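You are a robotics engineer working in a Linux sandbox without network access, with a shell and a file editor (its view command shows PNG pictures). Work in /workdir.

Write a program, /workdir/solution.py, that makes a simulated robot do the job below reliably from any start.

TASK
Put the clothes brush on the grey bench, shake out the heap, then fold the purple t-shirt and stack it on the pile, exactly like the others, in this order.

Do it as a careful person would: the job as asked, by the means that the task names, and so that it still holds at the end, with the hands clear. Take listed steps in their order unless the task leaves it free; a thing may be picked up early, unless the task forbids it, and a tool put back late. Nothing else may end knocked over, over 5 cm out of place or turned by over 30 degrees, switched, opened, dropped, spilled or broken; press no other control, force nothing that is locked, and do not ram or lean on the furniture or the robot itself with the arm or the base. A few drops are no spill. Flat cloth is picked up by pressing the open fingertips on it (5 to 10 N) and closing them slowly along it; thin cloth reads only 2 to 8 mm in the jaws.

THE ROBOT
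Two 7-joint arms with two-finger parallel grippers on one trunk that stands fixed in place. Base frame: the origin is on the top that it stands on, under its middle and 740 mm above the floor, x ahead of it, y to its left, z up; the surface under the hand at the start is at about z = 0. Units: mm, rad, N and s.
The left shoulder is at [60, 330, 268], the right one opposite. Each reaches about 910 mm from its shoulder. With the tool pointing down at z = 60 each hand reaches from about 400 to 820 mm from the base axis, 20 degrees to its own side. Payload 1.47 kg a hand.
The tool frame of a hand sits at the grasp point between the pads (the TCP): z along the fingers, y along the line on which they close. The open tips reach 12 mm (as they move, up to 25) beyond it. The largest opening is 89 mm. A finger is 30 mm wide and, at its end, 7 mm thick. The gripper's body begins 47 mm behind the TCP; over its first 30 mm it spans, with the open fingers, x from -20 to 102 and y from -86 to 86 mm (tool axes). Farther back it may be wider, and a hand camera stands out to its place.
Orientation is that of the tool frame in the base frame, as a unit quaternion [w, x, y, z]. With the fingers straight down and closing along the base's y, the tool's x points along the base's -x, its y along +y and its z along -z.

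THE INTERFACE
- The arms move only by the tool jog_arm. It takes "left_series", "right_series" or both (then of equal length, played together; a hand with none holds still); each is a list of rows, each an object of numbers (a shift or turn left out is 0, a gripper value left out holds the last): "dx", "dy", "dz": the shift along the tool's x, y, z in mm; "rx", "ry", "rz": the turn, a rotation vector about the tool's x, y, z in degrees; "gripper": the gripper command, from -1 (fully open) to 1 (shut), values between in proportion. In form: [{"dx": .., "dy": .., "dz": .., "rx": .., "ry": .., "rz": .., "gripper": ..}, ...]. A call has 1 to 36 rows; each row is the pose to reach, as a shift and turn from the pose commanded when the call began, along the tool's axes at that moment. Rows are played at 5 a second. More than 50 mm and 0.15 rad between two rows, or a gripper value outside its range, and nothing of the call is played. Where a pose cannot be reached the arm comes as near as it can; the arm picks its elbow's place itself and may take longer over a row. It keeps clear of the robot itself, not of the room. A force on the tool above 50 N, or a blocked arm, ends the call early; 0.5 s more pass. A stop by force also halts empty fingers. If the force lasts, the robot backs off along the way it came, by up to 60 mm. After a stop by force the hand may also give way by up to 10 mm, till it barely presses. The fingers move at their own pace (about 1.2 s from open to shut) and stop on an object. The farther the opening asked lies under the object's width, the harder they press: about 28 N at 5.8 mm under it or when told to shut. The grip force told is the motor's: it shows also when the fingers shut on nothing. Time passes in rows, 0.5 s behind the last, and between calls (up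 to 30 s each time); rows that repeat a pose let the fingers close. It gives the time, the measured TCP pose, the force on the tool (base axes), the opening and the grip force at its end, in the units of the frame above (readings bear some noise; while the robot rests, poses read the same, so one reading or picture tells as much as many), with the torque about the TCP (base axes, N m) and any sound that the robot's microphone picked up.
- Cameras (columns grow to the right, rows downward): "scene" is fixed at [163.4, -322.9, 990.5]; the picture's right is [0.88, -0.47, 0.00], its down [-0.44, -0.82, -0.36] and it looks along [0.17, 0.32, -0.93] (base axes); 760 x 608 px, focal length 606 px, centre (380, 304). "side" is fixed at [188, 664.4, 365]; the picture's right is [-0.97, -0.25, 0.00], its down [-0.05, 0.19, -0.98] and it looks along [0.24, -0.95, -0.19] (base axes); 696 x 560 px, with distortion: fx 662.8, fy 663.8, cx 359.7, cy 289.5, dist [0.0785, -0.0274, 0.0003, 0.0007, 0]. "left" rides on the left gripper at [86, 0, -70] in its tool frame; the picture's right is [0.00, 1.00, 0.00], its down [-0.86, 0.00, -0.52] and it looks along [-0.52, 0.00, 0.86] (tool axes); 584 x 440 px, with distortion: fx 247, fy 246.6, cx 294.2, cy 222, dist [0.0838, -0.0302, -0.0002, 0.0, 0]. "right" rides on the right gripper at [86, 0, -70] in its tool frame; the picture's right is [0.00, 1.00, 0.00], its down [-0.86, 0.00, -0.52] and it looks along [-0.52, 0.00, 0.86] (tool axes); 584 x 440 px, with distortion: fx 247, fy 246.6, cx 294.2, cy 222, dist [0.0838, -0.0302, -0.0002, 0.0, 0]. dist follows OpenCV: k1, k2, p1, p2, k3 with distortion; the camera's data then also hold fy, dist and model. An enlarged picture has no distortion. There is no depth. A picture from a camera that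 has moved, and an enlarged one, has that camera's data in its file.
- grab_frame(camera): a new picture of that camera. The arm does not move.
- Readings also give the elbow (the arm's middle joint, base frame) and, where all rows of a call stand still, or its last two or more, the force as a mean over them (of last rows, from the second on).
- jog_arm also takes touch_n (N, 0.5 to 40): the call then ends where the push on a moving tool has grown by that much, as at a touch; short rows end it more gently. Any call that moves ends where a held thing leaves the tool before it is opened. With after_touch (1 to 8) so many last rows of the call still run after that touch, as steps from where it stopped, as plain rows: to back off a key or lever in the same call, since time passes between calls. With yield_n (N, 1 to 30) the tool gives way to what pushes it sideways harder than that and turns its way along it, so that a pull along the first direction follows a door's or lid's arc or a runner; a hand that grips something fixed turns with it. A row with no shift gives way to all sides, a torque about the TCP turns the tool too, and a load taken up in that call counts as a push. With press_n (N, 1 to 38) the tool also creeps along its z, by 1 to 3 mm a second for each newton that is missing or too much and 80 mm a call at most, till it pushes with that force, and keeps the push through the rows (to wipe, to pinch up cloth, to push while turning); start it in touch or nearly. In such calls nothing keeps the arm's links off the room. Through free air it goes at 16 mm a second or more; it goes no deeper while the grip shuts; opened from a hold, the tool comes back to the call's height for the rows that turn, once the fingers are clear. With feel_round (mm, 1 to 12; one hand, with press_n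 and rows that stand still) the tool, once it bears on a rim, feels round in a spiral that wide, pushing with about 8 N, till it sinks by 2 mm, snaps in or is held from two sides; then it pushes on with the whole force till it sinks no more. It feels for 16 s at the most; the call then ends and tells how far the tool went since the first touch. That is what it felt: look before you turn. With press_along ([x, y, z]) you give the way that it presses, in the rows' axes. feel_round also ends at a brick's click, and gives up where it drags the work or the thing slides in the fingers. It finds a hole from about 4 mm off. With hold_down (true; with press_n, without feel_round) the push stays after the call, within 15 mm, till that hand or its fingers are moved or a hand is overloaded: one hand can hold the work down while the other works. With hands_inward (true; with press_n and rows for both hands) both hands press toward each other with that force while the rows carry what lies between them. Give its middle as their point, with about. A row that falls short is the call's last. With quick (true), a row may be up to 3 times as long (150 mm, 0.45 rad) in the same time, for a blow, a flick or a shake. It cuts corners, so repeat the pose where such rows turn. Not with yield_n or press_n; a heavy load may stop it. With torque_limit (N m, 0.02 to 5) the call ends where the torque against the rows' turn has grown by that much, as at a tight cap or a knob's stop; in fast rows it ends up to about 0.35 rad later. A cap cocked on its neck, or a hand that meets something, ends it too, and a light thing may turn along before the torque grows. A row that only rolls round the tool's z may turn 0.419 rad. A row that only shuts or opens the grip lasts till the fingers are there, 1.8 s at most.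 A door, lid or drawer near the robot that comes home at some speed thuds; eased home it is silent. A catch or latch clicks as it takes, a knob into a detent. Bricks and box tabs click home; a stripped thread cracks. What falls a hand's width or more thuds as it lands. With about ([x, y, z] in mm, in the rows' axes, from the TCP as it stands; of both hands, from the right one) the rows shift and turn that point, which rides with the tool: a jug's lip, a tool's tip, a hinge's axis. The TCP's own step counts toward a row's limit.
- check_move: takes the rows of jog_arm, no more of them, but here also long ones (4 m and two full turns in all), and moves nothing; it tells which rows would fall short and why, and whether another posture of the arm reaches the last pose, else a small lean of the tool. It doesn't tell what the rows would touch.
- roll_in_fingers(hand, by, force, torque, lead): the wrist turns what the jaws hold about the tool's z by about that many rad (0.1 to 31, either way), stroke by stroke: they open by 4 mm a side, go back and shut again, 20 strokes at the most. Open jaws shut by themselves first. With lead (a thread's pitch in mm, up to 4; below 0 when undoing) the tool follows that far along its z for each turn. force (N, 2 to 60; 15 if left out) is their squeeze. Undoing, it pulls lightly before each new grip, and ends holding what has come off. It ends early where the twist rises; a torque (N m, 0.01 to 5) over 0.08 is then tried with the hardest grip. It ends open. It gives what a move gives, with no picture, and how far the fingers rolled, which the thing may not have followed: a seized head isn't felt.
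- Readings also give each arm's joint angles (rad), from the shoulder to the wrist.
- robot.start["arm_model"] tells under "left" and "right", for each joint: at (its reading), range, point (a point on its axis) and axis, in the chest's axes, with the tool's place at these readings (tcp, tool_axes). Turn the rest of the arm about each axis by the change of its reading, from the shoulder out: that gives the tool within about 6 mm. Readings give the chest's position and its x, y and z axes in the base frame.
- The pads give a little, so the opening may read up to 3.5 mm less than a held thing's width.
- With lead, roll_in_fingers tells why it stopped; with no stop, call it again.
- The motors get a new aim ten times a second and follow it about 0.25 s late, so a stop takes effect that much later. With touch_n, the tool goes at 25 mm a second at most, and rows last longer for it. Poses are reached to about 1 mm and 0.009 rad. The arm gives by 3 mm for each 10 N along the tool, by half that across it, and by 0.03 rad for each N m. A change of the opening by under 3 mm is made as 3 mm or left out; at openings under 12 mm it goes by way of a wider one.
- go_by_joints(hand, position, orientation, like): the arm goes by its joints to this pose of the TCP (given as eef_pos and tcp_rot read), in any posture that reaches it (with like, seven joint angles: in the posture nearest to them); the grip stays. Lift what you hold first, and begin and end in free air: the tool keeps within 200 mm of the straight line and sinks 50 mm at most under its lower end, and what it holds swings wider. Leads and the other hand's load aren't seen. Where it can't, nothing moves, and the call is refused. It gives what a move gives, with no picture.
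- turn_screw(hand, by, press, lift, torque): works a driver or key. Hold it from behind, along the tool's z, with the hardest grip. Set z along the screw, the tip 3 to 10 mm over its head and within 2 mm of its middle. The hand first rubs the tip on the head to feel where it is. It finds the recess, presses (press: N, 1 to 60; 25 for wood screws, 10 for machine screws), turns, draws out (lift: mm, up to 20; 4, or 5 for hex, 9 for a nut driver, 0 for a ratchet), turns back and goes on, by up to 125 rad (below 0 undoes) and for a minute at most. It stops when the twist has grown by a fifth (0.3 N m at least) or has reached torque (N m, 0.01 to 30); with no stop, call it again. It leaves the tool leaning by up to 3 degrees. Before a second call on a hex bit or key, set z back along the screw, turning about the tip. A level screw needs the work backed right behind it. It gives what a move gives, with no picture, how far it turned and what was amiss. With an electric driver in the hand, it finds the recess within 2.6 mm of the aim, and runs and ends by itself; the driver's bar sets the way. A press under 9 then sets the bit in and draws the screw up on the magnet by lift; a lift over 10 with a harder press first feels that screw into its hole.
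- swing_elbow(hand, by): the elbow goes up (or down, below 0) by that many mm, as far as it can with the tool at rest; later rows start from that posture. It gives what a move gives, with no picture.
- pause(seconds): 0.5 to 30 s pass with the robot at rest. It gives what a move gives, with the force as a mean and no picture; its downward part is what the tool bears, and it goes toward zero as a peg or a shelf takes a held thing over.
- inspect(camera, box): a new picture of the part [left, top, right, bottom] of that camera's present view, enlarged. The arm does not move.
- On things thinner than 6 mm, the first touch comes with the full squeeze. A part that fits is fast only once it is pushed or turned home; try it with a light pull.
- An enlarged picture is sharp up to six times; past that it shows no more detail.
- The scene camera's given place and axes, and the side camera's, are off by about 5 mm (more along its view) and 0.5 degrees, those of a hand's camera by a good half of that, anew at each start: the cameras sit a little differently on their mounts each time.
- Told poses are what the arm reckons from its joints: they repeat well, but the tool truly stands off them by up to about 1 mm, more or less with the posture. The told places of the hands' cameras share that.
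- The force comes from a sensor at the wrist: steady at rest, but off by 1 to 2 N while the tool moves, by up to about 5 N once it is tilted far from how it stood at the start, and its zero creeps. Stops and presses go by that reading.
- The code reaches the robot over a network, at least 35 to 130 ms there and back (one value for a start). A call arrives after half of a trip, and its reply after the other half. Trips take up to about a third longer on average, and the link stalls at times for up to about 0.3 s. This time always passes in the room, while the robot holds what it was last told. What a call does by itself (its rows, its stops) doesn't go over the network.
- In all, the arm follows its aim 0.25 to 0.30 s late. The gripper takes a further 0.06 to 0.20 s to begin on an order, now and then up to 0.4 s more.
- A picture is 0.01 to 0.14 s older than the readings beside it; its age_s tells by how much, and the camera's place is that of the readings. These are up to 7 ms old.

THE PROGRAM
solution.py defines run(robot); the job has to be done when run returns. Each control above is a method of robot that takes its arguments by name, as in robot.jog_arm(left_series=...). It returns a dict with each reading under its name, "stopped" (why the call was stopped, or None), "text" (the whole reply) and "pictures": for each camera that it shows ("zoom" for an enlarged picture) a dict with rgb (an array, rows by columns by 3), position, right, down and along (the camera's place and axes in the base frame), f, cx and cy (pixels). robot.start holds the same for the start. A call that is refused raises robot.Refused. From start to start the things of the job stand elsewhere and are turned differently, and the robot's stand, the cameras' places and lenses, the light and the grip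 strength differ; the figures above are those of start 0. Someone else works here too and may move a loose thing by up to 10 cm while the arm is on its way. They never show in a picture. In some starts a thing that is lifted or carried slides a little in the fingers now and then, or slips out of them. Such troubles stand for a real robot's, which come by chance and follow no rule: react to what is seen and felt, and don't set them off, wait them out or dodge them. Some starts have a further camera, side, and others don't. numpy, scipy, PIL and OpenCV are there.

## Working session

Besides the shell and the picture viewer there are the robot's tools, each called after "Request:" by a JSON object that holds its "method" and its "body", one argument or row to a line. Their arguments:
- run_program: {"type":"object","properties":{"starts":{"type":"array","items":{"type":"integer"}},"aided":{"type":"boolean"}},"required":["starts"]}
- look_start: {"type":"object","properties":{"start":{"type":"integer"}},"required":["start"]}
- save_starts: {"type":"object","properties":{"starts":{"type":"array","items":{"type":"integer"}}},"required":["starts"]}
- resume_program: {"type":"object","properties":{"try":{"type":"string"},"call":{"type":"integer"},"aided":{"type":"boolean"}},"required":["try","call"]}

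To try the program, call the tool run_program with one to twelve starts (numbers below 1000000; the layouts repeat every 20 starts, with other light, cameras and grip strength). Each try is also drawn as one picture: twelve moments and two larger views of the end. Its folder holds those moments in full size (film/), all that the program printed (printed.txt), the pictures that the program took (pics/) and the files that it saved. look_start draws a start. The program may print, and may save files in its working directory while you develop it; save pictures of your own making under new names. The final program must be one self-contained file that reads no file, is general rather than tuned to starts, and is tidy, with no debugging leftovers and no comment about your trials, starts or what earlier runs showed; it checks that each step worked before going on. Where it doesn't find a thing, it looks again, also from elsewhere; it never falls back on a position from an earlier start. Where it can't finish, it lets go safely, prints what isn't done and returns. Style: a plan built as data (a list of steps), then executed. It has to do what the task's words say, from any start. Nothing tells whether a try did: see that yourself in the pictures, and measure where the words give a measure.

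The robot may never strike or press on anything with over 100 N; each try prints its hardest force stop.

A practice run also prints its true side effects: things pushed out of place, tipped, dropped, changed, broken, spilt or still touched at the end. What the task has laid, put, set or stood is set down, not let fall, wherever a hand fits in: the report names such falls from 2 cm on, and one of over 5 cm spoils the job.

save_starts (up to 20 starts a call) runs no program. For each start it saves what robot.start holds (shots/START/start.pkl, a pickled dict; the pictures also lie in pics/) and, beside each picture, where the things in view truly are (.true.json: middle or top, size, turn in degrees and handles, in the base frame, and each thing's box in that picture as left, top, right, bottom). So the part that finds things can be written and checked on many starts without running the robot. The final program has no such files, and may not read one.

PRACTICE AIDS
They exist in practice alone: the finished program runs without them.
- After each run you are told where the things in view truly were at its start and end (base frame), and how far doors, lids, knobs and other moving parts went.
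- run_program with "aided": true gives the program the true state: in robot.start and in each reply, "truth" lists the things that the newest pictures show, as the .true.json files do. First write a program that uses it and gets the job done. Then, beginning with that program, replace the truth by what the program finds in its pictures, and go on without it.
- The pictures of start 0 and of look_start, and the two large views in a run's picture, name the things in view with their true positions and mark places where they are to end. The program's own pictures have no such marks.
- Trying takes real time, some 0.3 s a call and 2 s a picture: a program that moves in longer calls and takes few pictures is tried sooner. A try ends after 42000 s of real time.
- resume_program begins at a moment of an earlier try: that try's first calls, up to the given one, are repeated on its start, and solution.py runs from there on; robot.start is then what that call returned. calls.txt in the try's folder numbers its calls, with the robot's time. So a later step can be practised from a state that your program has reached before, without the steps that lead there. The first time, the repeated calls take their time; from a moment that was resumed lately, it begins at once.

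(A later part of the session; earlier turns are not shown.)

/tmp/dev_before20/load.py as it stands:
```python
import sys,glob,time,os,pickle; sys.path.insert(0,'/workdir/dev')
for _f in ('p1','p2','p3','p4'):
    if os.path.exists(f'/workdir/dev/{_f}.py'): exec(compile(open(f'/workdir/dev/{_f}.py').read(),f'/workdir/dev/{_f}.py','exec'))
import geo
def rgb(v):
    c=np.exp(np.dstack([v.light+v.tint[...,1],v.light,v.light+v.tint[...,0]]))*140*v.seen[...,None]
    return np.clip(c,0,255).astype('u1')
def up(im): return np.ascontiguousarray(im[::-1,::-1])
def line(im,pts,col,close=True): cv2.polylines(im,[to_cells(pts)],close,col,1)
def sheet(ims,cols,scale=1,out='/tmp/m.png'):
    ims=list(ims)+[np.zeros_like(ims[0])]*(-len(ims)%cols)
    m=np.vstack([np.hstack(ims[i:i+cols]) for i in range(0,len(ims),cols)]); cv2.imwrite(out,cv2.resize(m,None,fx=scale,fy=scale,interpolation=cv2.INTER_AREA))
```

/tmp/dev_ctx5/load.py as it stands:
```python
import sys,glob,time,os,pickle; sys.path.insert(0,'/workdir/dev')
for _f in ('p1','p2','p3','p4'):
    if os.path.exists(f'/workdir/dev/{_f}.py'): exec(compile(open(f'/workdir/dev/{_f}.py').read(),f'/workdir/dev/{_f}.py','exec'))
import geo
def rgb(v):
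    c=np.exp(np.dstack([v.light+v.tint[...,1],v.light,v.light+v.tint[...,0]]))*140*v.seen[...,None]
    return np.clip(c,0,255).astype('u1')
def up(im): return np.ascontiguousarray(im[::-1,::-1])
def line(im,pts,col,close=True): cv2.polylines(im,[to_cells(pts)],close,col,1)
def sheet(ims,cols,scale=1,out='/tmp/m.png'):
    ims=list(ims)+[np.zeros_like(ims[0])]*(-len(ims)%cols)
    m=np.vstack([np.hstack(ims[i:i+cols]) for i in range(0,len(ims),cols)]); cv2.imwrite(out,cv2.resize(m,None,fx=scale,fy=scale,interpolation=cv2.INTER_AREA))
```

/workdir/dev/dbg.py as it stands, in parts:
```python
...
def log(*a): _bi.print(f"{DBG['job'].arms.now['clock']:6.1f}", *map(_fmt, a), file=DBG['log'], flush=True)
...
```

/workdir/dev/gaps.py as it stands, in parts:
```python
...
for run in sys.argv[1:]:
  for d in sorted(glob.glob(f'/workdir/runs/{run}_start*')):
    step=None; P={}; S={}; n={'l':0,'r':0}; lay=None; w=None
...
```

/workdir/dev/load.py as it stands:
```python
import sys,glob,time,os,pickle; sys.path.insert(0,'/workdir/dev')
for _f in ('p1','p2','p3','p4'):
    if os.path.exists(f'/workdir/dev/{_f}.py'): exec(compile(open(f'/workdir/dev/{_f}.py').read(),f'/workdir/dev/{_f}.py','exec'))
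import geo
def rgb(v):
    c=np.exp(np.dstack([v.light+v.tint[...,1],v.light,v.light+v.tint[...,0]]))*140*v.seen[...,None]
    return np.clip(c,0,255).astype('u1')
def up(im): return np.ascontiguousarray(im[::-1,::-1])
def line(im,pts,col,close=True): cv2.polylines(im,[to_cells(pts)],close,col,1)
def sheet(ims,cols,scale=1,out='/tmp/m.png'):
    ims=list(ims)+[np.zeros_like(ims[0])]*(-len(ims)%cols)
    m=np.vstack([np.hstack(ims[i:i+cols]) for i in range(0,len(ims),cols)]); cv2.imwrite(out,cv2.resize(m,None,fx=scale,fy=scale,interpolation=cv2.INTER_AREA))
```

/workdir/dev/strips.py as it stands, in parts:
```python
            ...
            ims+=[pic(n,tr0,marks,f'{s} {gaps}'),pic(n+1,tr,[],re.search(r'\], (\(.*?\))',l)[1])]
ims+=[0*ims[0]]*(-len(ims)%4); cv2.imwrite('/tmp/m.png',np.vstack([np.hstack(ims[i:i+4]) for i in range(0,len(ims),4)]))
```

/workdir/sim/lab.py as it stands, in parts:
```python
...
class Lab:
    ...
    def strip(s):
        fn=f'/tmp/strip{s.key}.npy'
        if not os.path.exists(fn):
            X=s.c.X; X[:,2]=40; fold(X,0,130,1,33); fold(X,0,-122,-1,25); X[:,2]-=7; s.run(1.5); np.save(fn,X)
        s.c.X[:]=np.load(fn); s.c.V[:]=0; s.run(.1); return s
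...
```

```bash
cd /workdir; python3 - <<'EOF'
import cv2,numpy as np
rows=[]
for s in (106,109,108,112):
    im=cv2.imread(f'runs/031_start{s}/seq.png'); n=im.shape[1]//400
    idx=[0,1,2,3,4,5,n-1]
    r=np.hstack([im[:,i*400+45:(i+1)*400-45] for i in idx]).copy(); cv2.putText(r,f'{s} n={n}',(3,390),0,.7,(0,255,255),2); rows.append(r)
cv2.imwrite('/tmp/m.png',np.vstack(rows))
EOF
grep -v TRUE runs/031_start109/log.txt | sed -n '/===== unroll/,/!!!!! smooth/p' | cut -c1-150 | head -60
```

```text
 445.2 ===== unroll the collar real 98 min
 445.2 > see_shoulders () 
 448.1   jog 7 {quick: True}  | l [270, 589, 309, 51, 0] gap 88.8 g0.0 F[0.5, -0.3, 0.4] e[-67, 331, 537] q[-0.2, -0.6, -0.5, -0.3, 0.3]
 450.5 UNWIND left (-0.9, -0.5, 0.0, 2.2, -0.0, 1.4, 0.0)
 452.6   jog 3 {quick: True}  | r [355, -137, 314, 57, 14] gap 79.9 g0.0 F[0.1, 0.4, -0.4] e[-86, -346, 527] q[0.2, -0.7, 0.3, 0.2, -0.6]
 454.7 UNWIND right (0.6, -0.7, 0.0, 2.4, -0.0, 1.2, -0.4)
 456.3   jog 2 {quick: True}  | r [311, -102, 370, 42, 8] gap 88.8 g0.1 F[0.2, 0.5, -0.4] e[-44, -384, 541] q[0.5, -0.6, 0.1, 0.1, -0.1]
 456.3 SHOT 17 see_packet
 456.3 < see_shoulders ([141.6, -3.5], {1: 100.1, -1: 99.2})
 456.3 > skim ([141.6, -3.5], -1) 
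 456.3 > hover (right, [335.3, -157.3], -22.0, 56) 
 458.5   jog 4 {quick: True}  | r [336, -157, 154, -22, 0] gap 56.1 g0.0 F[0.2, 0.4, -0.5] e[-25, -334, 553] q[0.2, -0.5, 0.3, 0.2, 0.8]
 459.7 UNWIND right (0.6, -0.4, 0.0, 2.6, -0.0, 1.0, 0.9)
 463.4   jog 15 {}  | r [448, -194, 154, -22, 0] gap 56.1 g0.0 F[0.1, 0.3, -0.3] e[75, -329, 565] q[0.4, -0.1, -0.1, -0.0, 0.7]
 463.4 > see_shoulders () 
 464.6   jog 2 {quick: True}  | l [270, 590, 310, 51, 0] gap 88.8 g0.1 F[0.6, -0.2, 0.5] e[3, 259, 551] q[-0.9, -0.5, -0.0, 0.0, 0.0]
 466.3   jog 5 {quick: True}  | r [311, -101, 370, 42, 8] gap 88.8 g0.2 F[0.0, 0.3, -0.8] e[-21, -413, 542] q[0.8, -0.6, -0.0, -0.0, 0.0]
 466.3 SHOT 18 see_packet
 466.3 < see_shoulders ([144.2, 2.4], {1: 103.2, -1: 147.4})
 466.3 > skim ([144.2, 2.4], 1) 
 466.3 > hover (right, [342.4, -27.7], 18.0, 56) 
 468.4   jog 3 {quick: True}  | r [342, -27, 154, 18, 0] gap 55.4 g0.0 F[0.0, 0.2, -0.2] e[69, -315, 565] q[0.7, -0.1, 0.1, 0.0, 0.5]
 472.2   jog 15 {}  | r [457, 0, 154, 18, 0] gap 55.4 g0.1 F[0.2, 0.4, -0.5] e[146, -259, 544] q[0.7, 0.2, 0.0, -0.0, 0.4]
 472.2 > see_shoulders () 
 473.3   jog 2 {quick: True}  | l [270, 590, 310, 51, 0] gap 88.8 g0.2 F[0.6, -0.2, 0.5] e[1, 258, 551] q[-0.9, -0.5, -0.0, 0.0, -0.0]
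 475.6   jog 4 {quick: True}  | r [312, -101, 369, 42, 8] gap 88.8 g0.0 F[0.1, 0.4, -0.1] e[-23, -408, 543] q[0.8, -0.6, -0.0, -0.0, 0.0]
 475.6 SHOT 19 see_packet
 475.6 < see_shoulders ([146.2, 0.2], {1: 135.9, -1: 151.3})
 475.6 ===== smooth the shoulders real 101 min
 475.6 > see_shoulders () 
 477.4   jog 2 {quick: True}  | l [270, 590, 310, 51, 0] gap 88.8 g0.0 F[0.6, -0.2, 0.2] e[2, 258, 551] q[-0.9, -0.5, 0.0, -0.0, 0.0]
 479.5   jog 3 {quick: True}  | r [310, -101, 371, 43, 8] gap 88.8 g0.0 F[0.1, 0.4, -0.5] e[-24, -409, 543] q[0.8, -0.6, -0.0, -0.0, 0.0]
 479.5 SHOT 20 see_packet
 479.5 < see_shoulders ([145.1, 0.3], {1: 135.7, -1: 150.8})
 479.5 > hover (right, [430.8, -2.8], 18.0, 40) 
 481.9   jog 4 {quick: True}  | r [431, -4, 154, 18, 0] gap 39.6 g0.0 F[0.1, 0.7, -0.1] e[130, -271, 551] q[0.7, 0.1, 0.1, -0.0, 0.4]
 481.9 > stroke (right, 59.0, [39.5, 8.4]) 
 483.1   jog 2 {}  | r [431, -5, 59, 18, 0] gap 39.6 g0.7 F[0.2, 0.7, -0.1] e[163, -245, 534] q[0.7, 0.3, 0.1, -0.0, 0.4]
 486.1   jog 11 {press_n: 3}  | r [470, 5, 48, 18, 0] gap 39.6 g0.1 F[-0.1, 0.5, 0.0] e[191, -230, 516] q[0.6, 0.4, 0.0, -0.0, 0.4]
 487.4   jog 3 {}  | r [470, 5, 153, 18, 0] gap 39.6 g0.1 F[0.1, 0.4, -0.7] e[157, -255, 539] q[0.6, 0.2, 0.1, -0.0, 0.4]
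 487.4 > see_shoulders () 
 488.5   jog 2 {quick: True}  | l [270, 590, 310, 51, 0] gap 88.8 g0.0 F[0.8, -0.2, 0.6] e[2, 258, 551] q[-0.9, -0.5, 0.0, -0.0, -0.0]
 490.2   jog 5 {quick: True}  | r [311, -102, 371, 43, 8] gap 88.8 g0.0 F[0.2, 0.5, -0.2] e[-30, -403, 542] q[0.7, -0.6, 0.0, 0.0, -0.0]
 490.2 SHOT 21 see_packet
 490.2 < see_shoulders ([145.4, -0.6], {1: 143.6, -1: 150.6})
 490.2 > hover (right, [438.6, -4.0], 18.0, 40) 
 492.7   jog 4 {quick: True}  | r [438, -6, 152, 18, 0] gap 39.6 g0.0 F[0.2, 0.5, -0.3] e[137, -270, 549] q[0.6, 0.2, 0.1, -0.0, 0.4]
 492.7 > stroke (right, 59.0, [31.7, 6.7]) 
 493.9   jog 2 {}  | r [438, -6, 59, 18, 0] gap 39.6 g0.1 F[0.2, 0.3, -0.4] e[169, -247, 532] q[0.6, 0.3, 0.1, -0.0, 0.4]
 496.7   jog 10 {press_n: 3}  | r [471, 1, 50, 18, 0] gap 39.6 g0.4 F[-0.3, 0.4, -0.1] e[192, -235, 518] q[0.6, 0.4, 0.1, -0.1, 0.4]
 497.9   jog 3 {}  | r [470, 1, 154, 18, 0] gap 39.6 g0.1 F[0.1, 0.2, -0.5] e[157, -260, 541] q[0.6, 0.2, 0.1, -0.0, 0.4]
 497.9 > see_shoulders () 
 499.1   jog 2 {quick: True}  | l [270, 590, 310, 51, 0] gap 88.8 g0.1 F[0.5, -0.3, 0.4] e[2, 259, 551] q[-0.9, -0.5, -0.0, 0.0, 0.0]
 500.9   jog 5 {quick: True}  | r [311, -101, 370, 42, 8] gap 88.8 g0.1 F[0.2, 0.5, -0.6] e[-34, -398, 542] q[0.7, -0.6, 0.1, 0.0, -0.0]
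 500.9 SHOT 22 see_packet
 500.9 < see_shoulders ([147.0, 0.3], {1: 145.7, -1: 151.5})
 500.9 > hover (right, [440.8, -3.1], 18.0, 40) 
 504.0   jog 4 {quick: True}  | r [439, -4, 153, 18, -1] gap 40.3 g0.1 F[0.0, 0.3, -0.5] e[139, -270, 549] q[0.6, 0.2, 0.1, -0.0, 0.4]
 504.0 > stroke (right, 59.0, [30.2, 6.4]) 
 505.8   jog 2 {}  | r [440, -3, 58, 18, 0] gap 40.3 g0.0 F[0.0, 0.2, 0.1] e[173, -247, 531] q[0.6, 0.3, 0.1, -0.1, 0.4]
```

View /tmp/m.png

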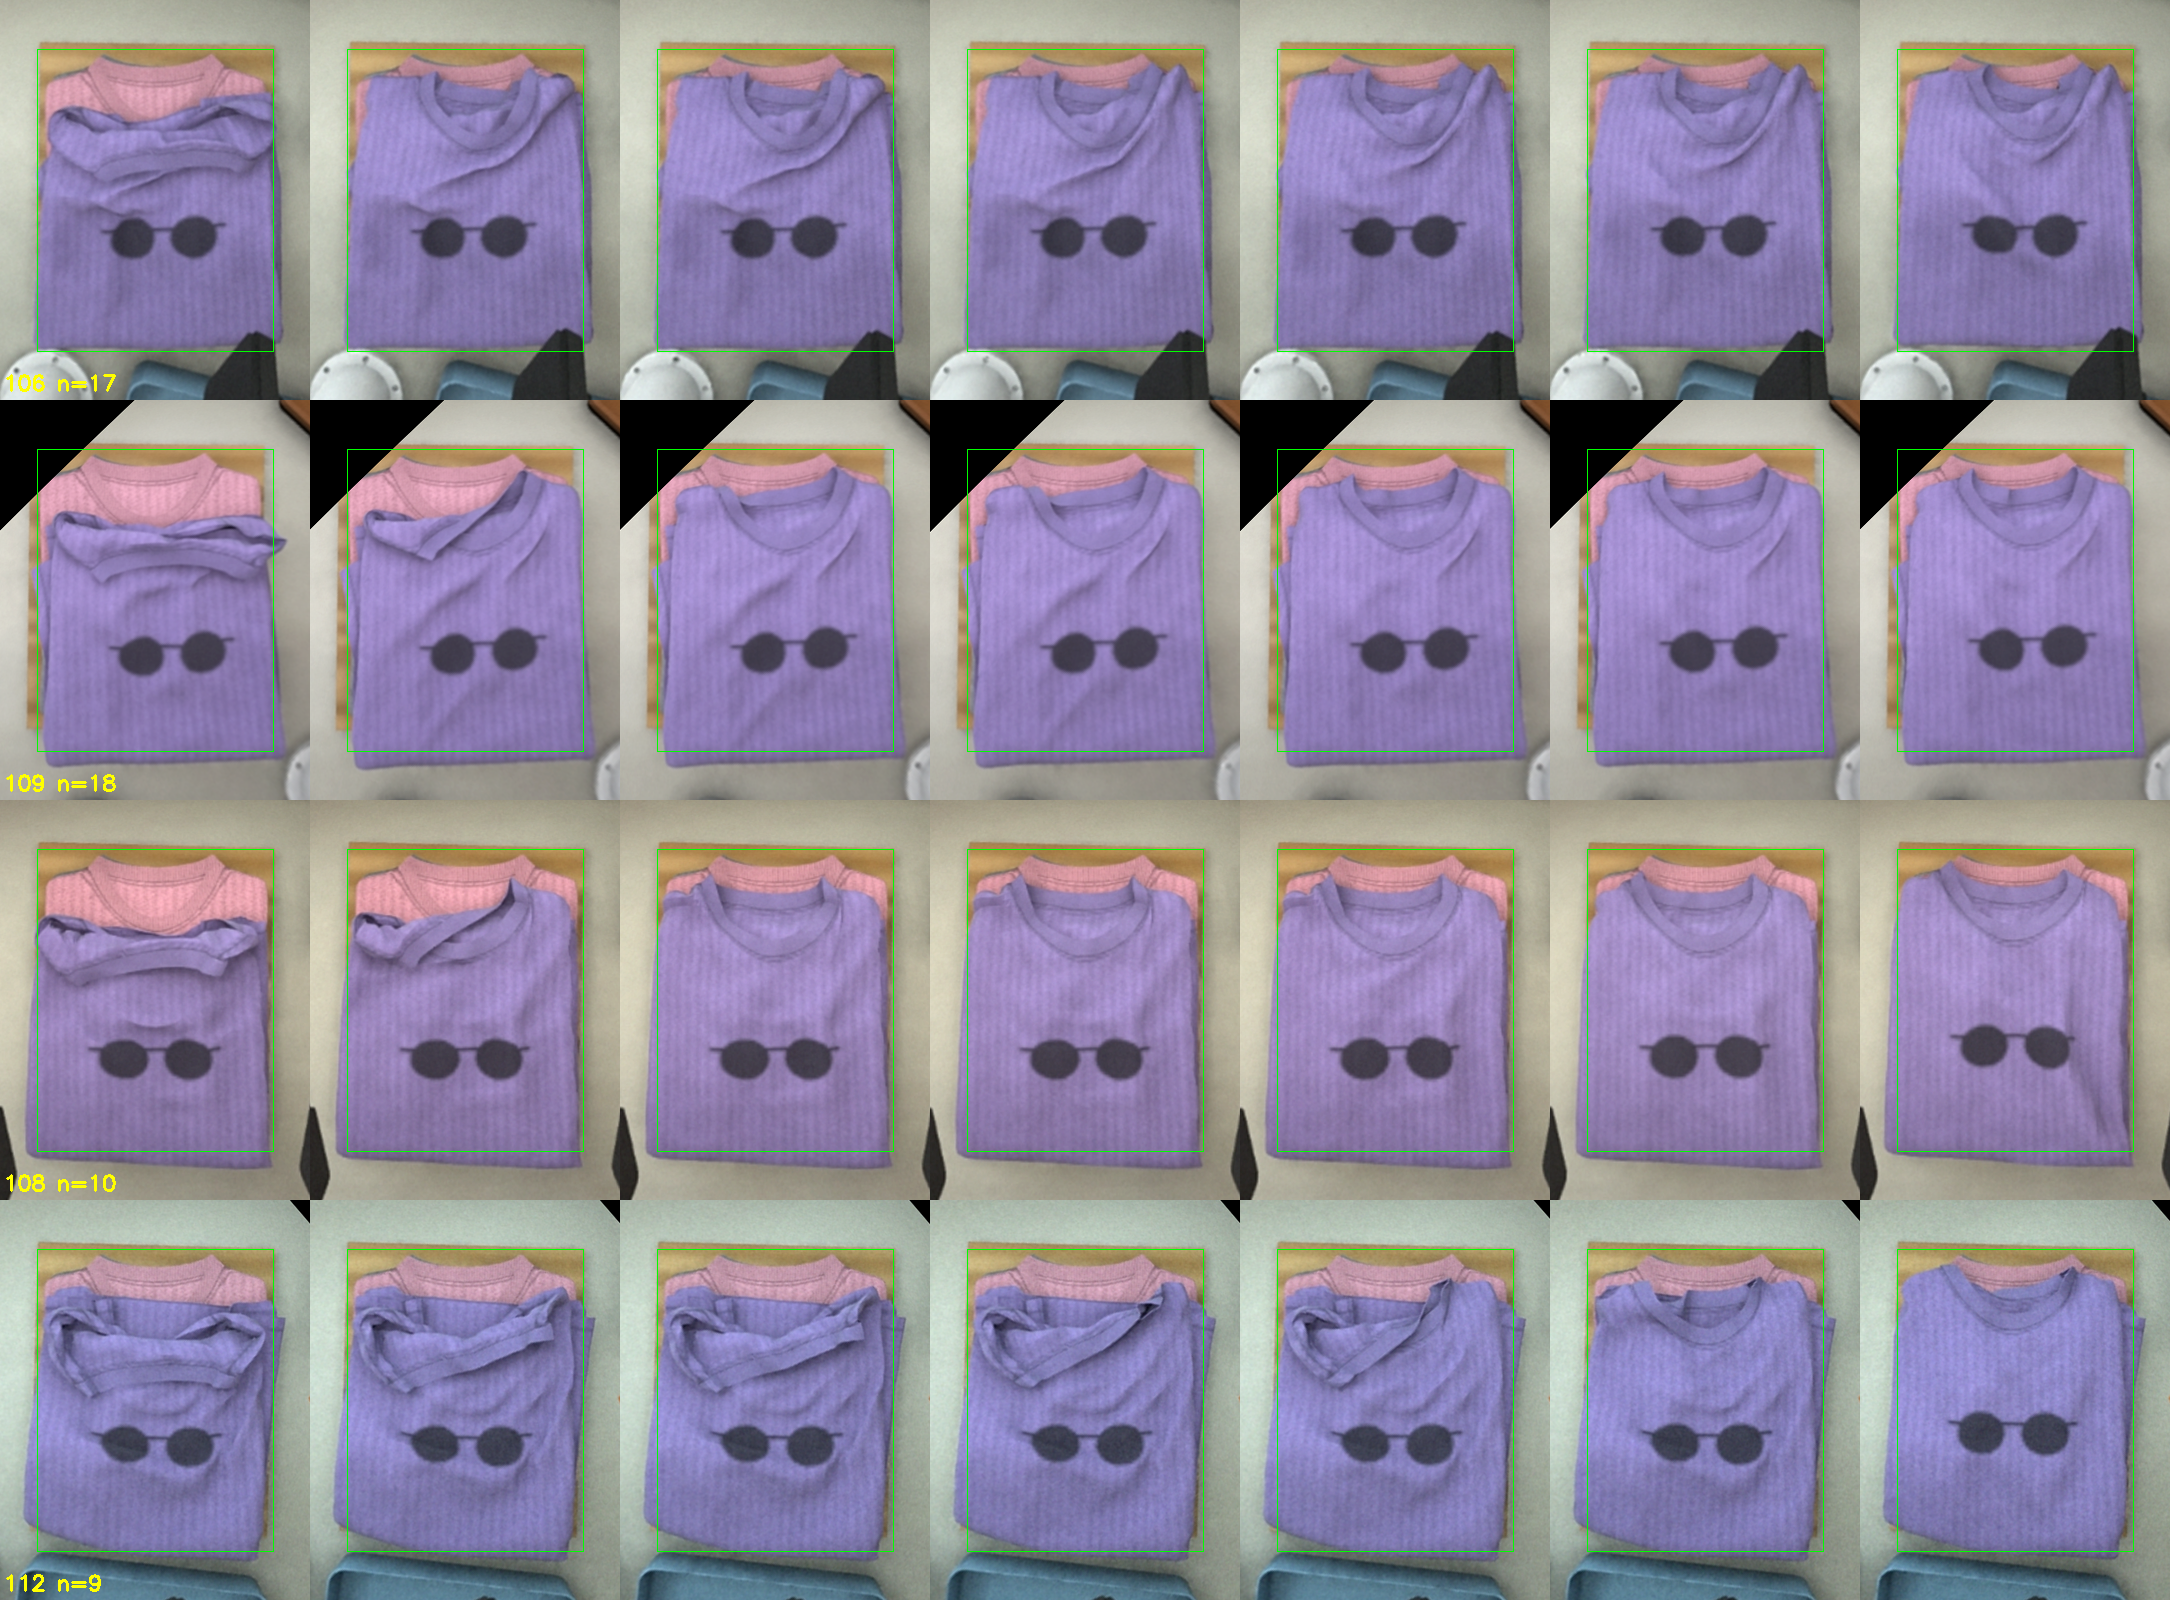

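```bash
cd /workdir; cat > dev/strokes.py <<'EOF'
# strokes.py run...: each pressed stroke on the pile: end height, force, gain
import sys,re,glob
for run in sys.argv[1:]:
  for d in sorted(glob.glob(f'/workdir/runs/{run}_start*')):
    last=None; st=None; out=[]
    for l in open(d+'/log.txt'):
        if m:=re.search(r'< see_shoulders \(\[(\S+), (\S+)\], \{1: (\S+), -1: (\S+)\}',l):
            v=list(map(float,m.groups()))
            if st and last:
                i=2 if last[2]<last[3] else 3
                out.append(f"{'LR'[i-2]}{last[i]:.0f} way{st[0]:.0f} z{st[1]} F{st[2]} {v[i]-last[i]:+.0f} p{v[0]-last[0]:+.0f}")
            last=v; st=None
        if m:=re.search(r'> stroke \(right, \S+ \[(\S+), (\S+)\]',l): st=[(float(m[1])**2+float(m[2])**2)**.5]
        if st and 'press_n' in l:
            m=re.search(r'r \[\S+ \S+ (\S+),.*?F\[(.*?)\]',l); st[1:]=[m[1],m[2].replace(' ','')]
    if out: print(d.split('/')[-1]); print('   '+'\n   '.join(' | '.join(out[i:i+3]) for i in range(0,len(out),3)))
EOF
python3 dev/strokes.py 031 030 029; grep -v TRUE runs/031_start110/log.txt | sed -n '/===== tidy/,/===== take the hem/p' | grep -A2 "> stroke" | cut -c1-150
```

```text
031_start100
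   L147 way34 z54 F-0.6,0.2,0.4 +11 p+10 | R157 way26 z51 F-1.2,0.9,1.0 +12 p+8 | L159 way24 z53 F-0.8,-0.2,0.2 +4 p+3
   L164 way21 z52 F-0.4,-0.2,0.3 +2 p+1 | L118 way55 z57 F-1.4,0.2,0.9 +26 p+2 | L144 way39 z54 F-0.8,0.2,-0.5 +20 p+16
   R153 way34 z53 F-1.2,0.2,1.1 +18 p+8 | L165 way22 z55 F-0.8,-0.1,0.5 +1 p+0
 673.7 > stroke (left, 11, (-54.2, 0)) 
 674.9   jog 3 {}  | l [484, 344, 12, 0, 0] gap 49.5 g0.1 F[-0.4, 0.2, 1.0] e[175, 335, 543] q[-0.1, 0.2, 0.0, -0.0, -0.0]
 677.9   jog 12 {press_n: 3}  | l [430, 345, 9, 0, 0] gap 49.5 g0.2 F[1.3, -0.2, 2.3] e[138, 333, 555] q[-0.1, 0.1, 0.0, -0.0, -0.0]
--
 706.9 > stroke (left, 11, (-40.3, 0)) 
 708.9   jog 3 {}  | l [475, 4, 10, 0, 0] gap 50.0 g0.0 F[0.1, 0.4, 0.4] e[229, 251, 500] q[0.3, 0.5, 0.3, -0.3, 0.8]
 711.5   jog 10 {press_n: 3}  | l [436, 5, 7, 0, 0] gap 50.0 g0.7 F[1.5, 0.2, 2.9] e[211, 253, 513] q[0.4, 0.4, 0.4, -0.3, 0.9]Traceback (most recent call last):
  File "/workdir/dev/strokes.py", line 15, in <module>
    m=re.search(r'r \[\S+ \S+ (\S+),.*?F\[(.*?)\]',l); st[1:]=[m[1],m[2].replace(' ','')]
                                                               ~^^^
TypeError: 'NoneType' object is not subscriptable
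```

```bash
cd /workdir; sed -i "s/if st and 'press_n' in l:/if st and 'press_n: 3' in l and '| r' in l:/" dev/strokes.py; python3 dev/strokes.py 031; ls runs | tail -20
```

```text
031_start100
   L147 way34 z54 F-0.6,0.2,0.4 +11 p+10 | R157 way26 z51 F-1.2,0.9,1.0 +12 p+8 | L159 way24 z53 F-0.8,-0.2,0.2 +4 p+3
   L164 way21 z52 F-0.4,-0.2,0.3 +2 p+1 | L118 way55 z57 F-1.4,0.2,0.9 +26 p+2 | L144 way39 z54 F-0.8,0.2,-0.5 +20 p+16
   R153 way34 z53 F-1.2,0.2,1.1 +18 p+8 | L165 way22 z55 F-0.8,-0.1,0.5 +1 p+0
031_start106
   R149 way37 z53 F0.3,-0.5,0.7 +9 p+1 | L151 way35 z52 F0.4,-0.5,0.3 +2 p+0 | L153 way33 z52 F0.2,-0.4,0.3 +1 p+1
   L154 way33 z53 F0.3,-0.4,0.4 +2 p+0 | L156 way31 z52 F0.1,-0.4,0.2 -0 p+0 | L155 way32 z52 F0.2,-0.3,0.6 +1 p-0
   L156 way31 z52 F0.3,-0.4,0.5 +1 p+1 | L156 way31 z52 F0.2,-0.4,0.6 +0 p+0 | L156 way31 z53 F0.4,-0.3,0.6 +0 p-0
   L157 way31 z53 F0.1,-0.2,0.5 -0 p-0 | L156 way31 z52 F-0.1,-0.2,0.5 +0 p+0 | L157 way31 z53 F0.1,-0.2,0.6 -0 p+0
   L157 way31 z53 F0.1,-0.3,0.4 +0 p+0
031_start107
   L157 way25 z55 F-1.6,-1.0,2.1 +14 p+11 | R166 way19 z51 F-0.6,-0.5,0.3 +6 p+2
031_start108
   R137 way39 z53 F-0.3,-0.2,0.7 +3 p+1 | L139 way37 z54 F-0.1,0.0,0.3 +4 p+2 | R142 way34 z52 F0.0,0.3,0.6 +3 p+2
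   R145 way31 z53 F0.0,-0.2,1.0 +0 p-1 | L144 way32 z53 F-0.8,-0.7,1.2 +12 p+11 | R148 way28 z52 F0.2,-0.1,0.7 -1 p+1
031_start109
   L136 way40 z48 F-0.1,0.5,0.0 +8 p+0 | L144 way32 z50 F-0.3,0.4,-0.1 +2 p+2 | L146 way31 z50 F-0.4,0.4,0.2 -1 p+1
   L145 way31 z49 F-0.5,0.4,0.2 +0 p+1 | L145 way32 z50 F-0.8,0.3,0.4 +1 p+0 | L146 way31 z49 F-0.8,0.3,0.7 -2 p-2
   L143 way33 z50 F-0.4,-0.1,0.7 +3 p+1 | L146 way31 z50 F-0.7,0.2,0.3 +1 p+0 | L147 way30 z50 F-0.5,0.2,0.5 +0 p+0
   L147 way30 z49 F-0.7,0.1,0.3 -2 p-0 | L145 way32 z50 F-0.8,0.2,0.4 +2 p+1 | L147 way30 z50 F-0.6,0.2,0.1 +0 p-1
   L147 way29 z50 F-0.8,0.1,0.3 -0 p+1
031_start110
   R161 way23 z54 F-0.3,0.2,0.1 +4 p+4 | L161 way24 z53 F-0.7,-0.4,1.0 +10 p+6
031_start112
   R126 way54 z51 F-0.1,0.2,0.0 +4 p+1 | R130 way50 z51 F-0.1,0.0,-0.2 +13 p+0 | L131 way49 z55 F0.0,-0.5,0.1 +7 p+1
   L138 way42 z58 F-0.2,-0.5,0.8 +17 p+10 | R148 way34 z52 F-0.1,-0.1,-0.1 +2 p+1 | R149 way32 z53 F0.2,-0.1,0.2 +3 p+1
031_start119
   L138 way52 z55 F0.1,0.1,0.1 +34 p+4 | R162 way28 z51 F-0.3,0.5,0.6 +5 p+4 | R167 way24 z51 F-0.3,0.8,0.4 +10 p+8
   L171 way21 z54 F0.0,0.2,-0.2 +3 p+4
026_start93
026_start95
026_start96
026_start97
027_start68
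028_start68
029_start68
030_start68
031_start100
031_start104
031_start106
031_start107
031_start108
031_start109
031_start110
031_start111
031_start112
031_start114
031_start118
031_start119
```

```bash
cd /workdir; cat dev/replay.py; cat dev/laid.py; grep TRUE runs/031_start109/log.txt | sed -n 5,12p | cut -c1-600
```

```text
# cases(run) -> dicts with shirt, hold, room, pile, truth, step, for each FIT of a run (cached Shirt objects)
from load import *
import ast,re,types
def _pics(d):
    T=[float(l.split()[1]) for l in open(d+'/calls.txt') if 'grab_frame' in l]
    fs=sorted((f for f in glob.glob(f'{d}/pics/*.png') if '/000_' not in f),key=lambda f:int(f.split('/')[-1].split('_')[0]))
    return [(t,f) for t,f in zip(T,fs) if 'left' in f or 'right' in f]
def cases(run,starts=None):
    for d in sorted(glob.glob(f'/workdir/runs/{run}_start*')):
        s=int(d.split('start')[-1])
        if starts and s not in starts: continue
        P=_pics(d); room=find_room(View([geo.loadpic(f) for _,f in P[:2]],0.,None)); hold=pile=true=None; last=0; step=lay=''
        links=pickle.load(open(d+'/links.pkl','rb')) if os.path.exists(d+'/links.pkl') else None
        for l in open(d+'/log.txt'):
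            if not l.split() or not l.split()[0][0].isdigit(): continue
            t=float(l.split()[0])
            if '=====' in l: step=l.split('=====')[1].split('real')[0].strip()
            if '> lay_' in l: lay=l.split()[2]
            if '< find (' in l and l.strip().endswith('44.0)'):
                v=ast.literal_eval(l.split('< find ')[1].replace('Box',''))[0]; pile=Box(np.array(v[0]),PACKET,v[2])
            if '> note_hold' in l:
                v=ast.literal_eval(l.split('note_hold ')[1].strip()); tr=np.array([v[2],0.]); sl=v[3] if len(v)>3 else 0.
                hold=Hold(np.array(v[0])-sl*tr+np.outer([1,-1],[0,v[1]/2]),tr,sl); last=t
            if '=====' in l and 'spread' in l: last=max(last,t-.1)
            if 'TRUE {' in l: true=ast.literal_eval(re.sub(r'(\w+):',r'"\1":',l.split('TRUE ')[1]))
            if ' FIT ' in l:
                n=int(l.split()[2]); key=f'/tmp/rp/{run}_{s}_{n}.pkl'; os.makedirs('/tmp/rp',exist_ok=True)
                if not os.path.exists(key):
                    idx=[i for i,(a,f) in enumerate(P) if last<a<t+.6]
                    v=View([{**geo.loadpic(P[i][1]),'links':links[i] if links else ()} for i in idx],5.,room)
                    v.light,v.tint,v.kind=v.light.astype('f2'),v.tint.astype('f2'),v.kind.astype('u1'); pickle.dump(v.__dict__|{'room':None},open(key,'wb'))
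                v=View.__new__(View); v.__dict__=pickle.load(open(key,'rb')); v.room=room; v.light,v.tint=v.light.astype('f4'),v.tint.astype('f4'); last=t+.6
                yield types.SimpleNamespace(s=s,n=n,t=t,view=v,hold=hold,room=room,pile=pile,true=true,step=step,lay=lay)
def job_for(c):
    j=Job.__new__(Job); j.room,j.pile,j.hold,j.corner=c.room,c.pile,c.hold,None
    j.lane=(c.pile.corners()[:,1].max()+10,c.room.left-5); j.hem_y=max(j.lane[0]+22,min(-130,c.room.left-650))
    j.fit=Fit.best(Shirt(c.view),c.hold); return j
def draw(c,j,marks=(),text=''):
    f=j.fit; im=rgb(c.view); im=np.clip(im*1.3,0,255).astype('u1')
    for part,col in ((f.main,(0,255,0)),(f.flap,(255,200,0))):
        for p in to_cells(part.place(SEAM)[f.flat(part)>0]): im[p[1],p[0]]=col
    for p,col in marks: cv2.circle(im,to_cells(p).tolist(),5,col,2)
    a,b=to_cells([130,j.hem_y-130]),to_cells([c.room.back+10,j.hem_y+720]); im=up(im[a[1]:b[1],a[0]:b[0]]); im=np.vstack([im,np.zeros((260-len(im),im.shape[1],3),'u1')])[:,:338].copy()
    cv2.putText(im,f'{c.s}-{c.n} {f.score:.0f} {text}',(2,254),0,.45,(0,255,255)); return im
def quick_job(c,F={}):
    if not F: F.update({(o['s'],o['n']):o for o in pickle.load(open('/tmp/fits026.pkl','rb'))})
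    j=Job.__new__(Job); j.room,j.pile,j.hold,j.corner=c.room,c.pile,c.hold,None
    j.lane=(c.pile.corners()[:,1].max()+10,c.room.left-5); j.hem_y=max(j.lane[0]+45,min(-130,c.room.left-650))
    j.fit=Fit(Shirt(c.view),c.hold,Placement(**F[c.s,c.n]['main'])); return j
import sys,re,glob,ast,numpy as np
for d in sorted(glob.glob(f'/workdir/runs/{sys.argv[1]}_start*')):
    L=open(d+'/log.txt').read().split('\n')
    for i,l in enumerate(L):
        if '< touch_down' in l:
            pk=[x for x in L[:i] if '> check_shape' in x][-2:]; sz=[re.search(r'\], (\(.*?\))',x)[1] for x in pk]
            gaps=re.findall(r'gap (\S+)',[x for x in L[:i] if ' jog ' in x][-1])
            T=[x for x in L[i:] if 'TRUE {' in x]; sm=[k for k in range(i,len(L)) if '===== smooth' in L[k]]
            def t(x):
                v=ast.literal_eval(re.sub(r'(\w+):',r'"\1":',x.split('TRUE ')[1])); c=np.array(v['corners']); n=c[c[:,0]<0]; f=c[c[:,0]>0]
                return f"near {np.sort(n[:,0])} mid {n[:,1].mean():.0f}/{f[:,1].mean():.0f} W {np.ptp(n[:,1]):.0f} hem {np.array(v['own_corners'])[:2,0]} neck {v['neck']}"
            s=[x for x in L[sm[0]:] if '< see_shoulders' in x][0].split('shoulders')[1] if sm else ''
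            print(d[-3:],l.split()[-1],*sz,gaps,t([x for x in L[sm[0]:] if 'TRUE {' in x][0]) if T and sm else '',s)
 313.2 TRUE {centre: [392.0, 466.0], corners: [[214.0, 768.0], [217.0, 103.0], [577.0, 103.0], [624.0, 679.0]], top_z: 33.0, own_corners: [[577.0, 103.0], [310.0, 117.0], [425.0, 651.0], [643.0, 629.0]], lies_open: 0.7, neck: [344.0, 770.0]}
 341.0 TRUE {centre: [380.0, 468.0], corners: [[234.0, 767.0], [234.0, 107.0], [509.0, 108.0], [499.0, 759.0]], top_z: 31.0, own_corners: [[459.0, 104.0], [328.0, 122.0], [438.0, 644.0], [506.0, 664.0]], lies_open: 0.5, neck: [364.0, 768.0]}
 400.7 TRUE {centre: [412.0, 74.0], corners: [[251.0, 244.0], [281.0, -88.0], [556.0, -73.0], [514.0, 260.0]], top_z: 76.0, own_corners: [[481.0, 203.0], [313.0, 161.0], [462.0, 138.0], [531.0, 168.0]], lies_open: 0.3, neck: [378.0, 258.0]}
 456.3 TRUE {centre: [-42.0, -1.0], corners: [[-202.0, 132.0], [-189.0, -153.0], [100.0, -133.0], [90.0, 132.0]], top_z: 109.0, own_corners: [[90.0, 88.0], [68.0, -83.0], [2.0, 51.0], [49.0, 130.0]], lies_open: 0.2, neck: [43.0, -16.0]}
 456.3 TRUE pink [6.0, 1.6] 0.0
 466.3 TRUE {centre: [-39.0, -1.0], corners: [[-202.0, 131.0], [-188.0, -153.0], [140.0, -138.0], [90.0, 131.0]], top_z: 91.0, own_corners: [[90.0, 88.0], [68.0, -83.0], [3.0, 52.0], [49.0, 130.0]], lies_open: 0.3, neck: [102.0, -23.0]}
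 466.3 TRUE pink [6.0, 1.6] 0.0
 475.6 TRUE {centre: [-39.0, -1.0], corners: [[-202.0, 131.0], [-188.0, -153.0], [139.0, -138.0], [124.0, 111.0]], top_z: 83.0, own_corners: [[90.0, 89.0], [68.0, -83.0], [3.0, 52.0], [49.0, 130.0]], lies_open: 0.3, neck: [136.0, -8.0]}
```

```bash
cd /workdir; cat > dev/onpile.py <<'EOF'
import sys,re,glob,ast,numpy as np
for d in sorted(glob.glob(f'/workdir/runs/{sys.argv[1]}_start*')):
    v=None; step=''; seen=set()
    for l in open(d+'/log.txt'):
        if '=====' in l: step=l.split('=====')[1].split()[0]
        if 'TRUE {' in l: v=ast.literal_eval(re.sub(r'(\w+):',r'"\1":',l.split('TRUE ')[1]))
        if 'TRUE pink' in l: pink=l.split('pink')[1].strip()
        if '< touch_down' in l: print(d[-3:],'touch',l.split()[-1])
        if '> check_shape' in l: print('   shape',step,re.search(r'Box\(.*?\), \S+\)',l)[0])
        if '< see_shoulders' in l and v:
            c=np.array(v['corners']); n=c[c[:,0]<0]; f=c[c[:,0]>0]; n=n[np.argsort(-n[:,1])]; f=f[np.argsort(-f[:,1])]
            key=(round(n[:,0].mean()/2),round(v['neck'][0]/2))
            if key in seen: continue
            seen.add(key)
            print(f"   {step:6s} near {n.astype(int).tolist()} far {f.astype(int).tolist()} hem {np.array(v['own_corners'])[:2,0]} neck {v['neck']} top {v['top_z']}",re.sub(r'\.\d','',l.split('shoulders')[1].strip()),pink if len(seen)==1 else '')
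EOF
python3 dev/onpile.py 031; python3 - <<'EOF'
import json,glob
for f in sorted(glob.glob('/workdir/shots/9/pics/*scene*.true.json')+glob.glob('/workdir/shots/9/*scene*.true.json'))[:1]:
    T=json.load(open(f))
    for t in (T if isinstance(T,list) else T.get('things',T)):
        if any(k in str(t.get('name')) for k in ('shirt','board','pile')): print(t)
EOF
```

```text
   shape tidy Box([406.3, 133.9], (680.2, 298.1), 90.6)
   shape check Box([402.8, 88.3], (370.1, 304.3), 89.3)
100 touch -198.0
   unroll near [[-164, 133], [-177, -162]] far [[107, 136], [121, -131]] hem [115.  85.] neck [33.0, 0.0] top 111.0 ([162, -9], {1: 113, -1: 111}) [4.6, -0.8] 0.0
   unroll near [[-164, 133], [-177, -162]] far [[107, 136], [147, -127]] hem [115.  85.] neck [91.0, 4.0] top 104.0 ([162, -10], {1: 113, -1: 152}) 
   unroll near [[-164, 133], [-177, -162]] far [[149, 108], [147, -128]] hem [116.  85.] neck [125.0, 8.0] top 89.0 ([163, -11], {1: 146, -1: 153}) 
   smooth near [[-160, 133], [-175, -160]] far [[132, 136], [153, -127]] hem [117.  85.] neck [136.0, 10.0] top 88.0 ([172, -9], {1: 158, -1: 157}) 
   smooth near [[-160, 132], [-171, -162]] far [[132, 137], [164, -132]] hem [117.  88.] neck [138.0, 9.0] top 86.0 ([180, -10], {1: 159, -1: 168}) 
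   smooth near [[-158, 132], [-169, -161]] far [[154, 121], [165, -133]] hem [115.  88.] neck [143.0, 8.0] top 87.0 ([183, -10], {1: 163, -1: 170}) 
   shape check Box([353.9, -533.0], (359.9, 309.5), 0.8)
   shape tidy Box([394.9, 131.5], (689.3, 291.9), 92.2)
   shape check Box([393.8, 84.3], (372.6, 298.4), 92.0)
100 touch -200.0
   unroll near [[-175, 124], [-170, -163]] far [[113, 124], [129, -135]] hem [119. 112.] neck [48.0, 13.0] top 111.0 ([144, -5], {1: 118, -1: 121}) 
   smooth near [[-174, 123], [-169, -163]] far [[128, 135], [142, -132]] hem [121. 113.] neck [138.0, 26.0] top 84.0 ([147, -7], {1: 144, -1: 149}) 
   smooth near [[-164, 131], [-162, -161]] far [[152, 131], [144, -135]] hem [122. 113.] neck [150.0, 19.0] top 92.0 ([163, -5], {1: 164, -1: 153}) 
   smooth near [[-164, 131], [-164, -163]] far [[152, 131], [163, -139]] hem [122. 113.] neck [153.0, 20.0] top 80.0 ([171, -8], {1: 164, -1: 171}) 
   smooth near [[-164, 131], [-164, -163]] far [[156, 130], [164, -139]] hem [122. 113.] neck [157.0, 20.0] top 80.0 ([171, -8], {1: 166, -1: 171}) 
   shape check Box([357.4, -532.4], (357.2, 297.2), -0.5)
   shape tidy Box([366.6, 212.6], (683.6, 285.7), 93.4)
   shape check Box([369.5, 77.7], (379.0, 297.6), 92.7)
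106 touch -162.0
   unroll near [[-177, 136], [-174, -153]] far [[109, 113], [127, -140]] hem [ 84. 122.] neck [37.0, -22.0] top 94.0 ([161, -5], {1: 107, -1: 123}) [1.5, -1.1] 0.5
   unroll near [[-178, 136], [-174, -153]] far [[145, 104], [127, -140]] hem [ 85. 122.] neck [134.0, -26.0] top 105.0 ([161, -5], {1: 150, -1: 150}) 
   smooth near [[-177, 136], [-173, -153]] far [[145, 104], [159, -120]] hem [ 85. 121.] neck [135.0, -26.0] top 86.0 ([162, -5], {1: 151, -1: 158}) 
   smooth near [[-176, 137], [-173, -152]] far [[148, 107], [158, -121]] hem [ 86. 122.] neck [135.0, -26.0] top 81.0 ([163, -5], {1: 154, -1: 158}) 
   unroll near [[-172, 137], [-173, -152]] far [[150, 108], [158, -121]] hem [ 87. 122.] neck [135.0, -26.0] top 81.0 ([164, -5], {1: 157, -1: 157}) 
   shape tidy Box([313.0, 178.1], (686.2, 290.2), 91.2)
   shape check Box([338.1, 85.6], (382.7, 294.5), 93.5)
107 touch -176.0
   unroll near [[-169, 137], [-176, -147]] far [[123, 138], [113, -145]] hem [126. 102.] neck [55.0, 5.0] top 113.0 ([149, -6], {1: 122, -1: 120}) [6.2, 1.4] -1.0
   unroll near [[-169, 137], [-176, -147]] far [[124, 137], [153, -107]] hem [126. 102.] neck [92.0, -2.0] top 93.0 ([149, -6], {1: 122, -1: 158}) 
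   unroll near [[-169, 137], [-176, -147]] far [[144, 133], [153, -111]] hem [126. 102.] neck [155.0, 14.0] top 81.0 ([150, -5], {1: 157, -1: 162}) 
   smooth near [[-166, 137], [-170, -143]] far [[151, 137], [153, -114]] hem [127. 102.] neck [160.0, 8.0] top 86.0 ([162, -3], {1: 170, -1: 166}) 
   shape check Box([335.8, -468.6], (361.3, 291.0), -5.8)
   shape tidy Box([398.3, 300.5], (679.3, 295.9), 90.8)
   shape check Box([389.8, 108.1], (359.8, 292.0), 91.0)
108 touch -200.0
   unroll near [[-191, 159], [-201, -141]] far [[89, 129], [91, -132]] hem [85. 93.] neck [34.0, 13.0] top 110.0 ([135, 6], {1: 95, -1: 95}) [4.1, -1.5] -0.5
   unroll near [[-191, 159], [-201, -141]] far [[87, 131], [114, -121]] hem [85. 91.] neck [85.0, -2.0] top 100.0 ([135, 5], {1: 99, -1: 133}) 
   unroll near [[-191, 159], [-201, -141]] far [[123, 124], [114, -121]] hem [85. 91.] neck [130.0, 12.0] top 86.0 ([135, 6], {1: 140, -1: 136}) 
   smooth near [[-191, 159], [-201, -141]] far [[123, 124], [118, -122]] hem [85. 92.] neck [131.0, 13.0] top 85.0 ([136, 6], {1: 139, -1: 139}) 
   smooth near [[-187, 159], [-195, -141]] far [[145, 125], [126, -116]] hem [86. 92.] neck [137.0, 14.0] top 83.0 ([150, 7], {1: 156, -1: 147}) 
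   smooth near [[-187, 159], [-195, -141]] far [[145, 125], [127, -116]] hem [86. 93.] neck [138.0, 13.0] top 83.0 ([151, 7], {1: 157, -1: 146}) 
   shape check Box([394.5, -254.2], (360.9, 296.1), 9.3)
   shape tidy Box([374.5, 447.8], (681.3, 290.2), 89.9)
   shape check Box([409.5, 93.8], (365.8, 294.0), 95.6)
109 touch -200.0
   unroll near [[-202, 132], [-189, -153]] far [[90, 132], [100, -133]] hem [90. 68.] neck [43.0, -16.0] top 109.0 ([141, -3], {1: 100, -1: 99}) [6.0, 1.6] 0.0
   unroll near [[-202, 131], [-188, -153]] far [[90, 131], [140, -138]] hem [90. 68.] neck [102.0, -23.0] top 91.0 ([144, 2], {1: 103, -1: 147}) 
   unroll near [[-202, 131], [-188, -153]] far [[124, 111], [139, -138]] hem [90. 68.] neck [136.0, -8.0] top 83.0 ([146, 0], {1: 135, -1: 151}) 
   smooth near [[-202, 132], [-187, -153]] far [[129, 116], [139, -138]] hem [89. 68.] neck [137.0, -9.0] top 76.0 ([148, 0], {1: 144, -1: 151}) 
   shape tidy Box([346.8, 187.2], (678.0, 274.2), 91.7)
   shape check Box([347.0, 92.2], (374.6, 302.3), 92.3)
110 touch -200.0
   unroll near [[-172, 144], [-171, -158]] far [[126, 124], [119, -145]] hem [112. 111.] neck [54.0, 6.0] top 112.0 ([161, -3], {1: 118, -1: 117}) [3.2, -1.4] 0.0
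   unroll near [[-171, 144], [-171, -158]] far [[126, 124], [149, -137]] hem [112. 115.] neck [104.0, -11.0] top 99.0 ([164, -5], {1: 120, -1: 159}) 
   unroll near [[-172, 144], [-171, -158]] far [[151, 126], [151, -138]] hem [111. 116.] neck [144.0, 3.0] top 81.0 ([167, -3], {1: 161, -1: 161}) 
   smooth near [[-169, 144], [-168, -158]] far [[157, 117], [163, -128]] hem [111. 117.] neck [143.0, 14.0] top 81.0 ([177, -1], {1: 171, -1: 169}) 
   shape check Box([371.9, -431.2], (354.7, 295.9), -13.4)
   shape tidy Box([368.8, 80.5], (689.3, 301.9), 92.0)
   shape check Box([348.2, 95.4], (367.3, 299.5), 91.7)
112 touch -172.0
   unroll near [[-149, 161], [-185, -119]] far [[133, 126], [98, -154]] hem [116.  88.] neck [19.0, 8.0] top 106.0 ([152, -4], {1: 130, -1: 116}) [3.7, 4.9] -0.5
   unroll near [[-149, 161], [-185, -119]] far [[133, 126], [98, -154]] hem [116.  91.] neck [32.0, -1.0] top 112.0 ([152, -4], {1: 130, -1: 126}) 
   smooth near [[-149, 161], [-185, -119]] far [[133, 126], [98, -156]] hem [116.  91.] neck [51.0, -7.0] top 109.0 ([153, -4], {1: 131, -1: 130}) 
   smooth near [[-149, 161], [-185, -119]] far [[133, 126], [98, -156]] hem [116.  91.] neck [67.0, -6.0] top 103.0 ([154, -4], {1: 130, -1: 143}) 
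   smooth near [[-149, 161], [-185, -119]] far [[137, 126], [98, -156]] hem [119.  91.] neck [128.0, 19.0] top 97.0 ([155, -4], {1: 137, -1: 143}) 
   smooth near [[-147, 162], [-183, -118]] far [[142, 124], [98, -156]] hem [119.  91.] neck [131.0, 20.0] top 85.0 ([165, -3], {1: 154, -1: 147}) 
   shape check Box([318.2, -582.4], (346.6, 297.8), 2.1)
   shape tidy Box([364.3, 124.6], (679.4, 292.1), 91.8)
   shape check Box([365.6, 94.2], (383.7, 293.6), 93.0)
   shape tidy Box([376.1, 178.8], (682.9, 298.5), 90.6)
   shape check Box([392.8, 87.3], (380.4, 302.3), 89.5)
118 touch -200.0
   unroll near [[-173, 149], [-176, -152]] far [[118, 130], [121, -139]] hem [110. 100.] neck [57.0, -7.0] top 108.0 ([167, -7], {1: 126, -1: 125}) [-0.9, 3.2] 0.0
   unroll near [[-173, 149], [-176, -152]] far [[111, 128], [152, -142]] hem [110. 103.] neck [101.0, -18.0] top 97.0 ([167, -6], {1: 129, -1: 161}) 
   unroll near [[-173, 149], [-175, -152]] far [[147, 139], [152, -146]] hem [110. 103.] neck [159.0, -7.0] top 82.0 ([170, -5], {1: 174, -1: 170}) 
   shape check Box([380.9, -454.2], (358.8, 300.9), -2.2)
   shape tidy Box([389.7, 78.1], (681.8, 295.8), 90.5)
   shape check Box([404.5, 83.7], (377.3, 302.5), 90.6)
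119 touch -200.0
   unroll near [[-149, 143], [-158, -144]] far [[137, 124], [127, -125]] hem [123. 102.] neck [57.0, -12.0] top 106.0 ([157, -5], {1: 138, -1: 126}) [3.1, 0.5] 0.0
   unroll near [[-149, 143], [-158, -144]] far [[137, 124], [153, -123]] hem [123. 102.] neck [83.0, -20.0] top 101.0 ([158, -5], {1: 138, -1: 149}) 
   smooth near [[-149, 143], [-158, -144]] far [[160, 116], [153, -124]] hem [123. 102.] neck [144.0, -10.0] top 85.0 ([161, -4], {1: 171, -1: 162}) 
   smooth near [[-148, 142], [-158, -144]] far [[160, 116], [152, -136]] hem [124. 102.] neck [146.0, -9.0] top 85.0 ([165, -6], {1: 172, -1: 166}) 
   smooth near [[-147, 141], [-159, -143]] far [[160, 116], [164, -131]] hem [124. 103.] neck [149.0, -3.0] top 85.0 ([172, -6], {1: 170, -1: 177}) 
   shape check Box([352.5, -563.9], (354.2, 302.7), -13.9)
{'name': 'purple t-shirt', 'centre': [303.0, 358.0, 54.0], 'corners': [[218.0, 282.0, 113.0], [379.0, 245.0, 22.0], [385.0, 448.0, 30.0], [291.0, 468.0, 14.0]], 'top_z': 166.0, 'own_corners': [[384.0, 320.0, 2.0], [360.0, 338.0, 2.0], [391.0, 407.0, 26.0], [379.0, 400.0, 1.0]], 'lies_open': 0.1, 'neck': [273.0, 368.0, 88.0], 'box': [335, 195, 448, 316]}
{'name': 'folded pink t-shirt', 'centre': [328.0, -90.0, 34.0], 'size': [286.0, 372.0, 20.0], 'yaw': -92.0, 'tilt': 0, 'foot_top_z': [25.0, 44.0], 'box': [314, 421, 542, 608]}
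{'name': 'folded grey t-shirt', 'centre': [345.0, -89.0, 14.0], 'size': [286.0, 372.0, 20.0], 'yaw': -94.0, 'tilt': 0, 'foot_top_z': [1.0, 27.0], 'box': [328, 423, 542, 515]}
{'name': 'shirt board', 'centre': [335.0, -87.0, 3.0], 'size': [320.0, 390.0, 5.0], 'yaw': -93.0, 'tilt': 0, 'foot_top_z': [0.0, 5.0], 'box': [309, 412, 566, 608]}
```

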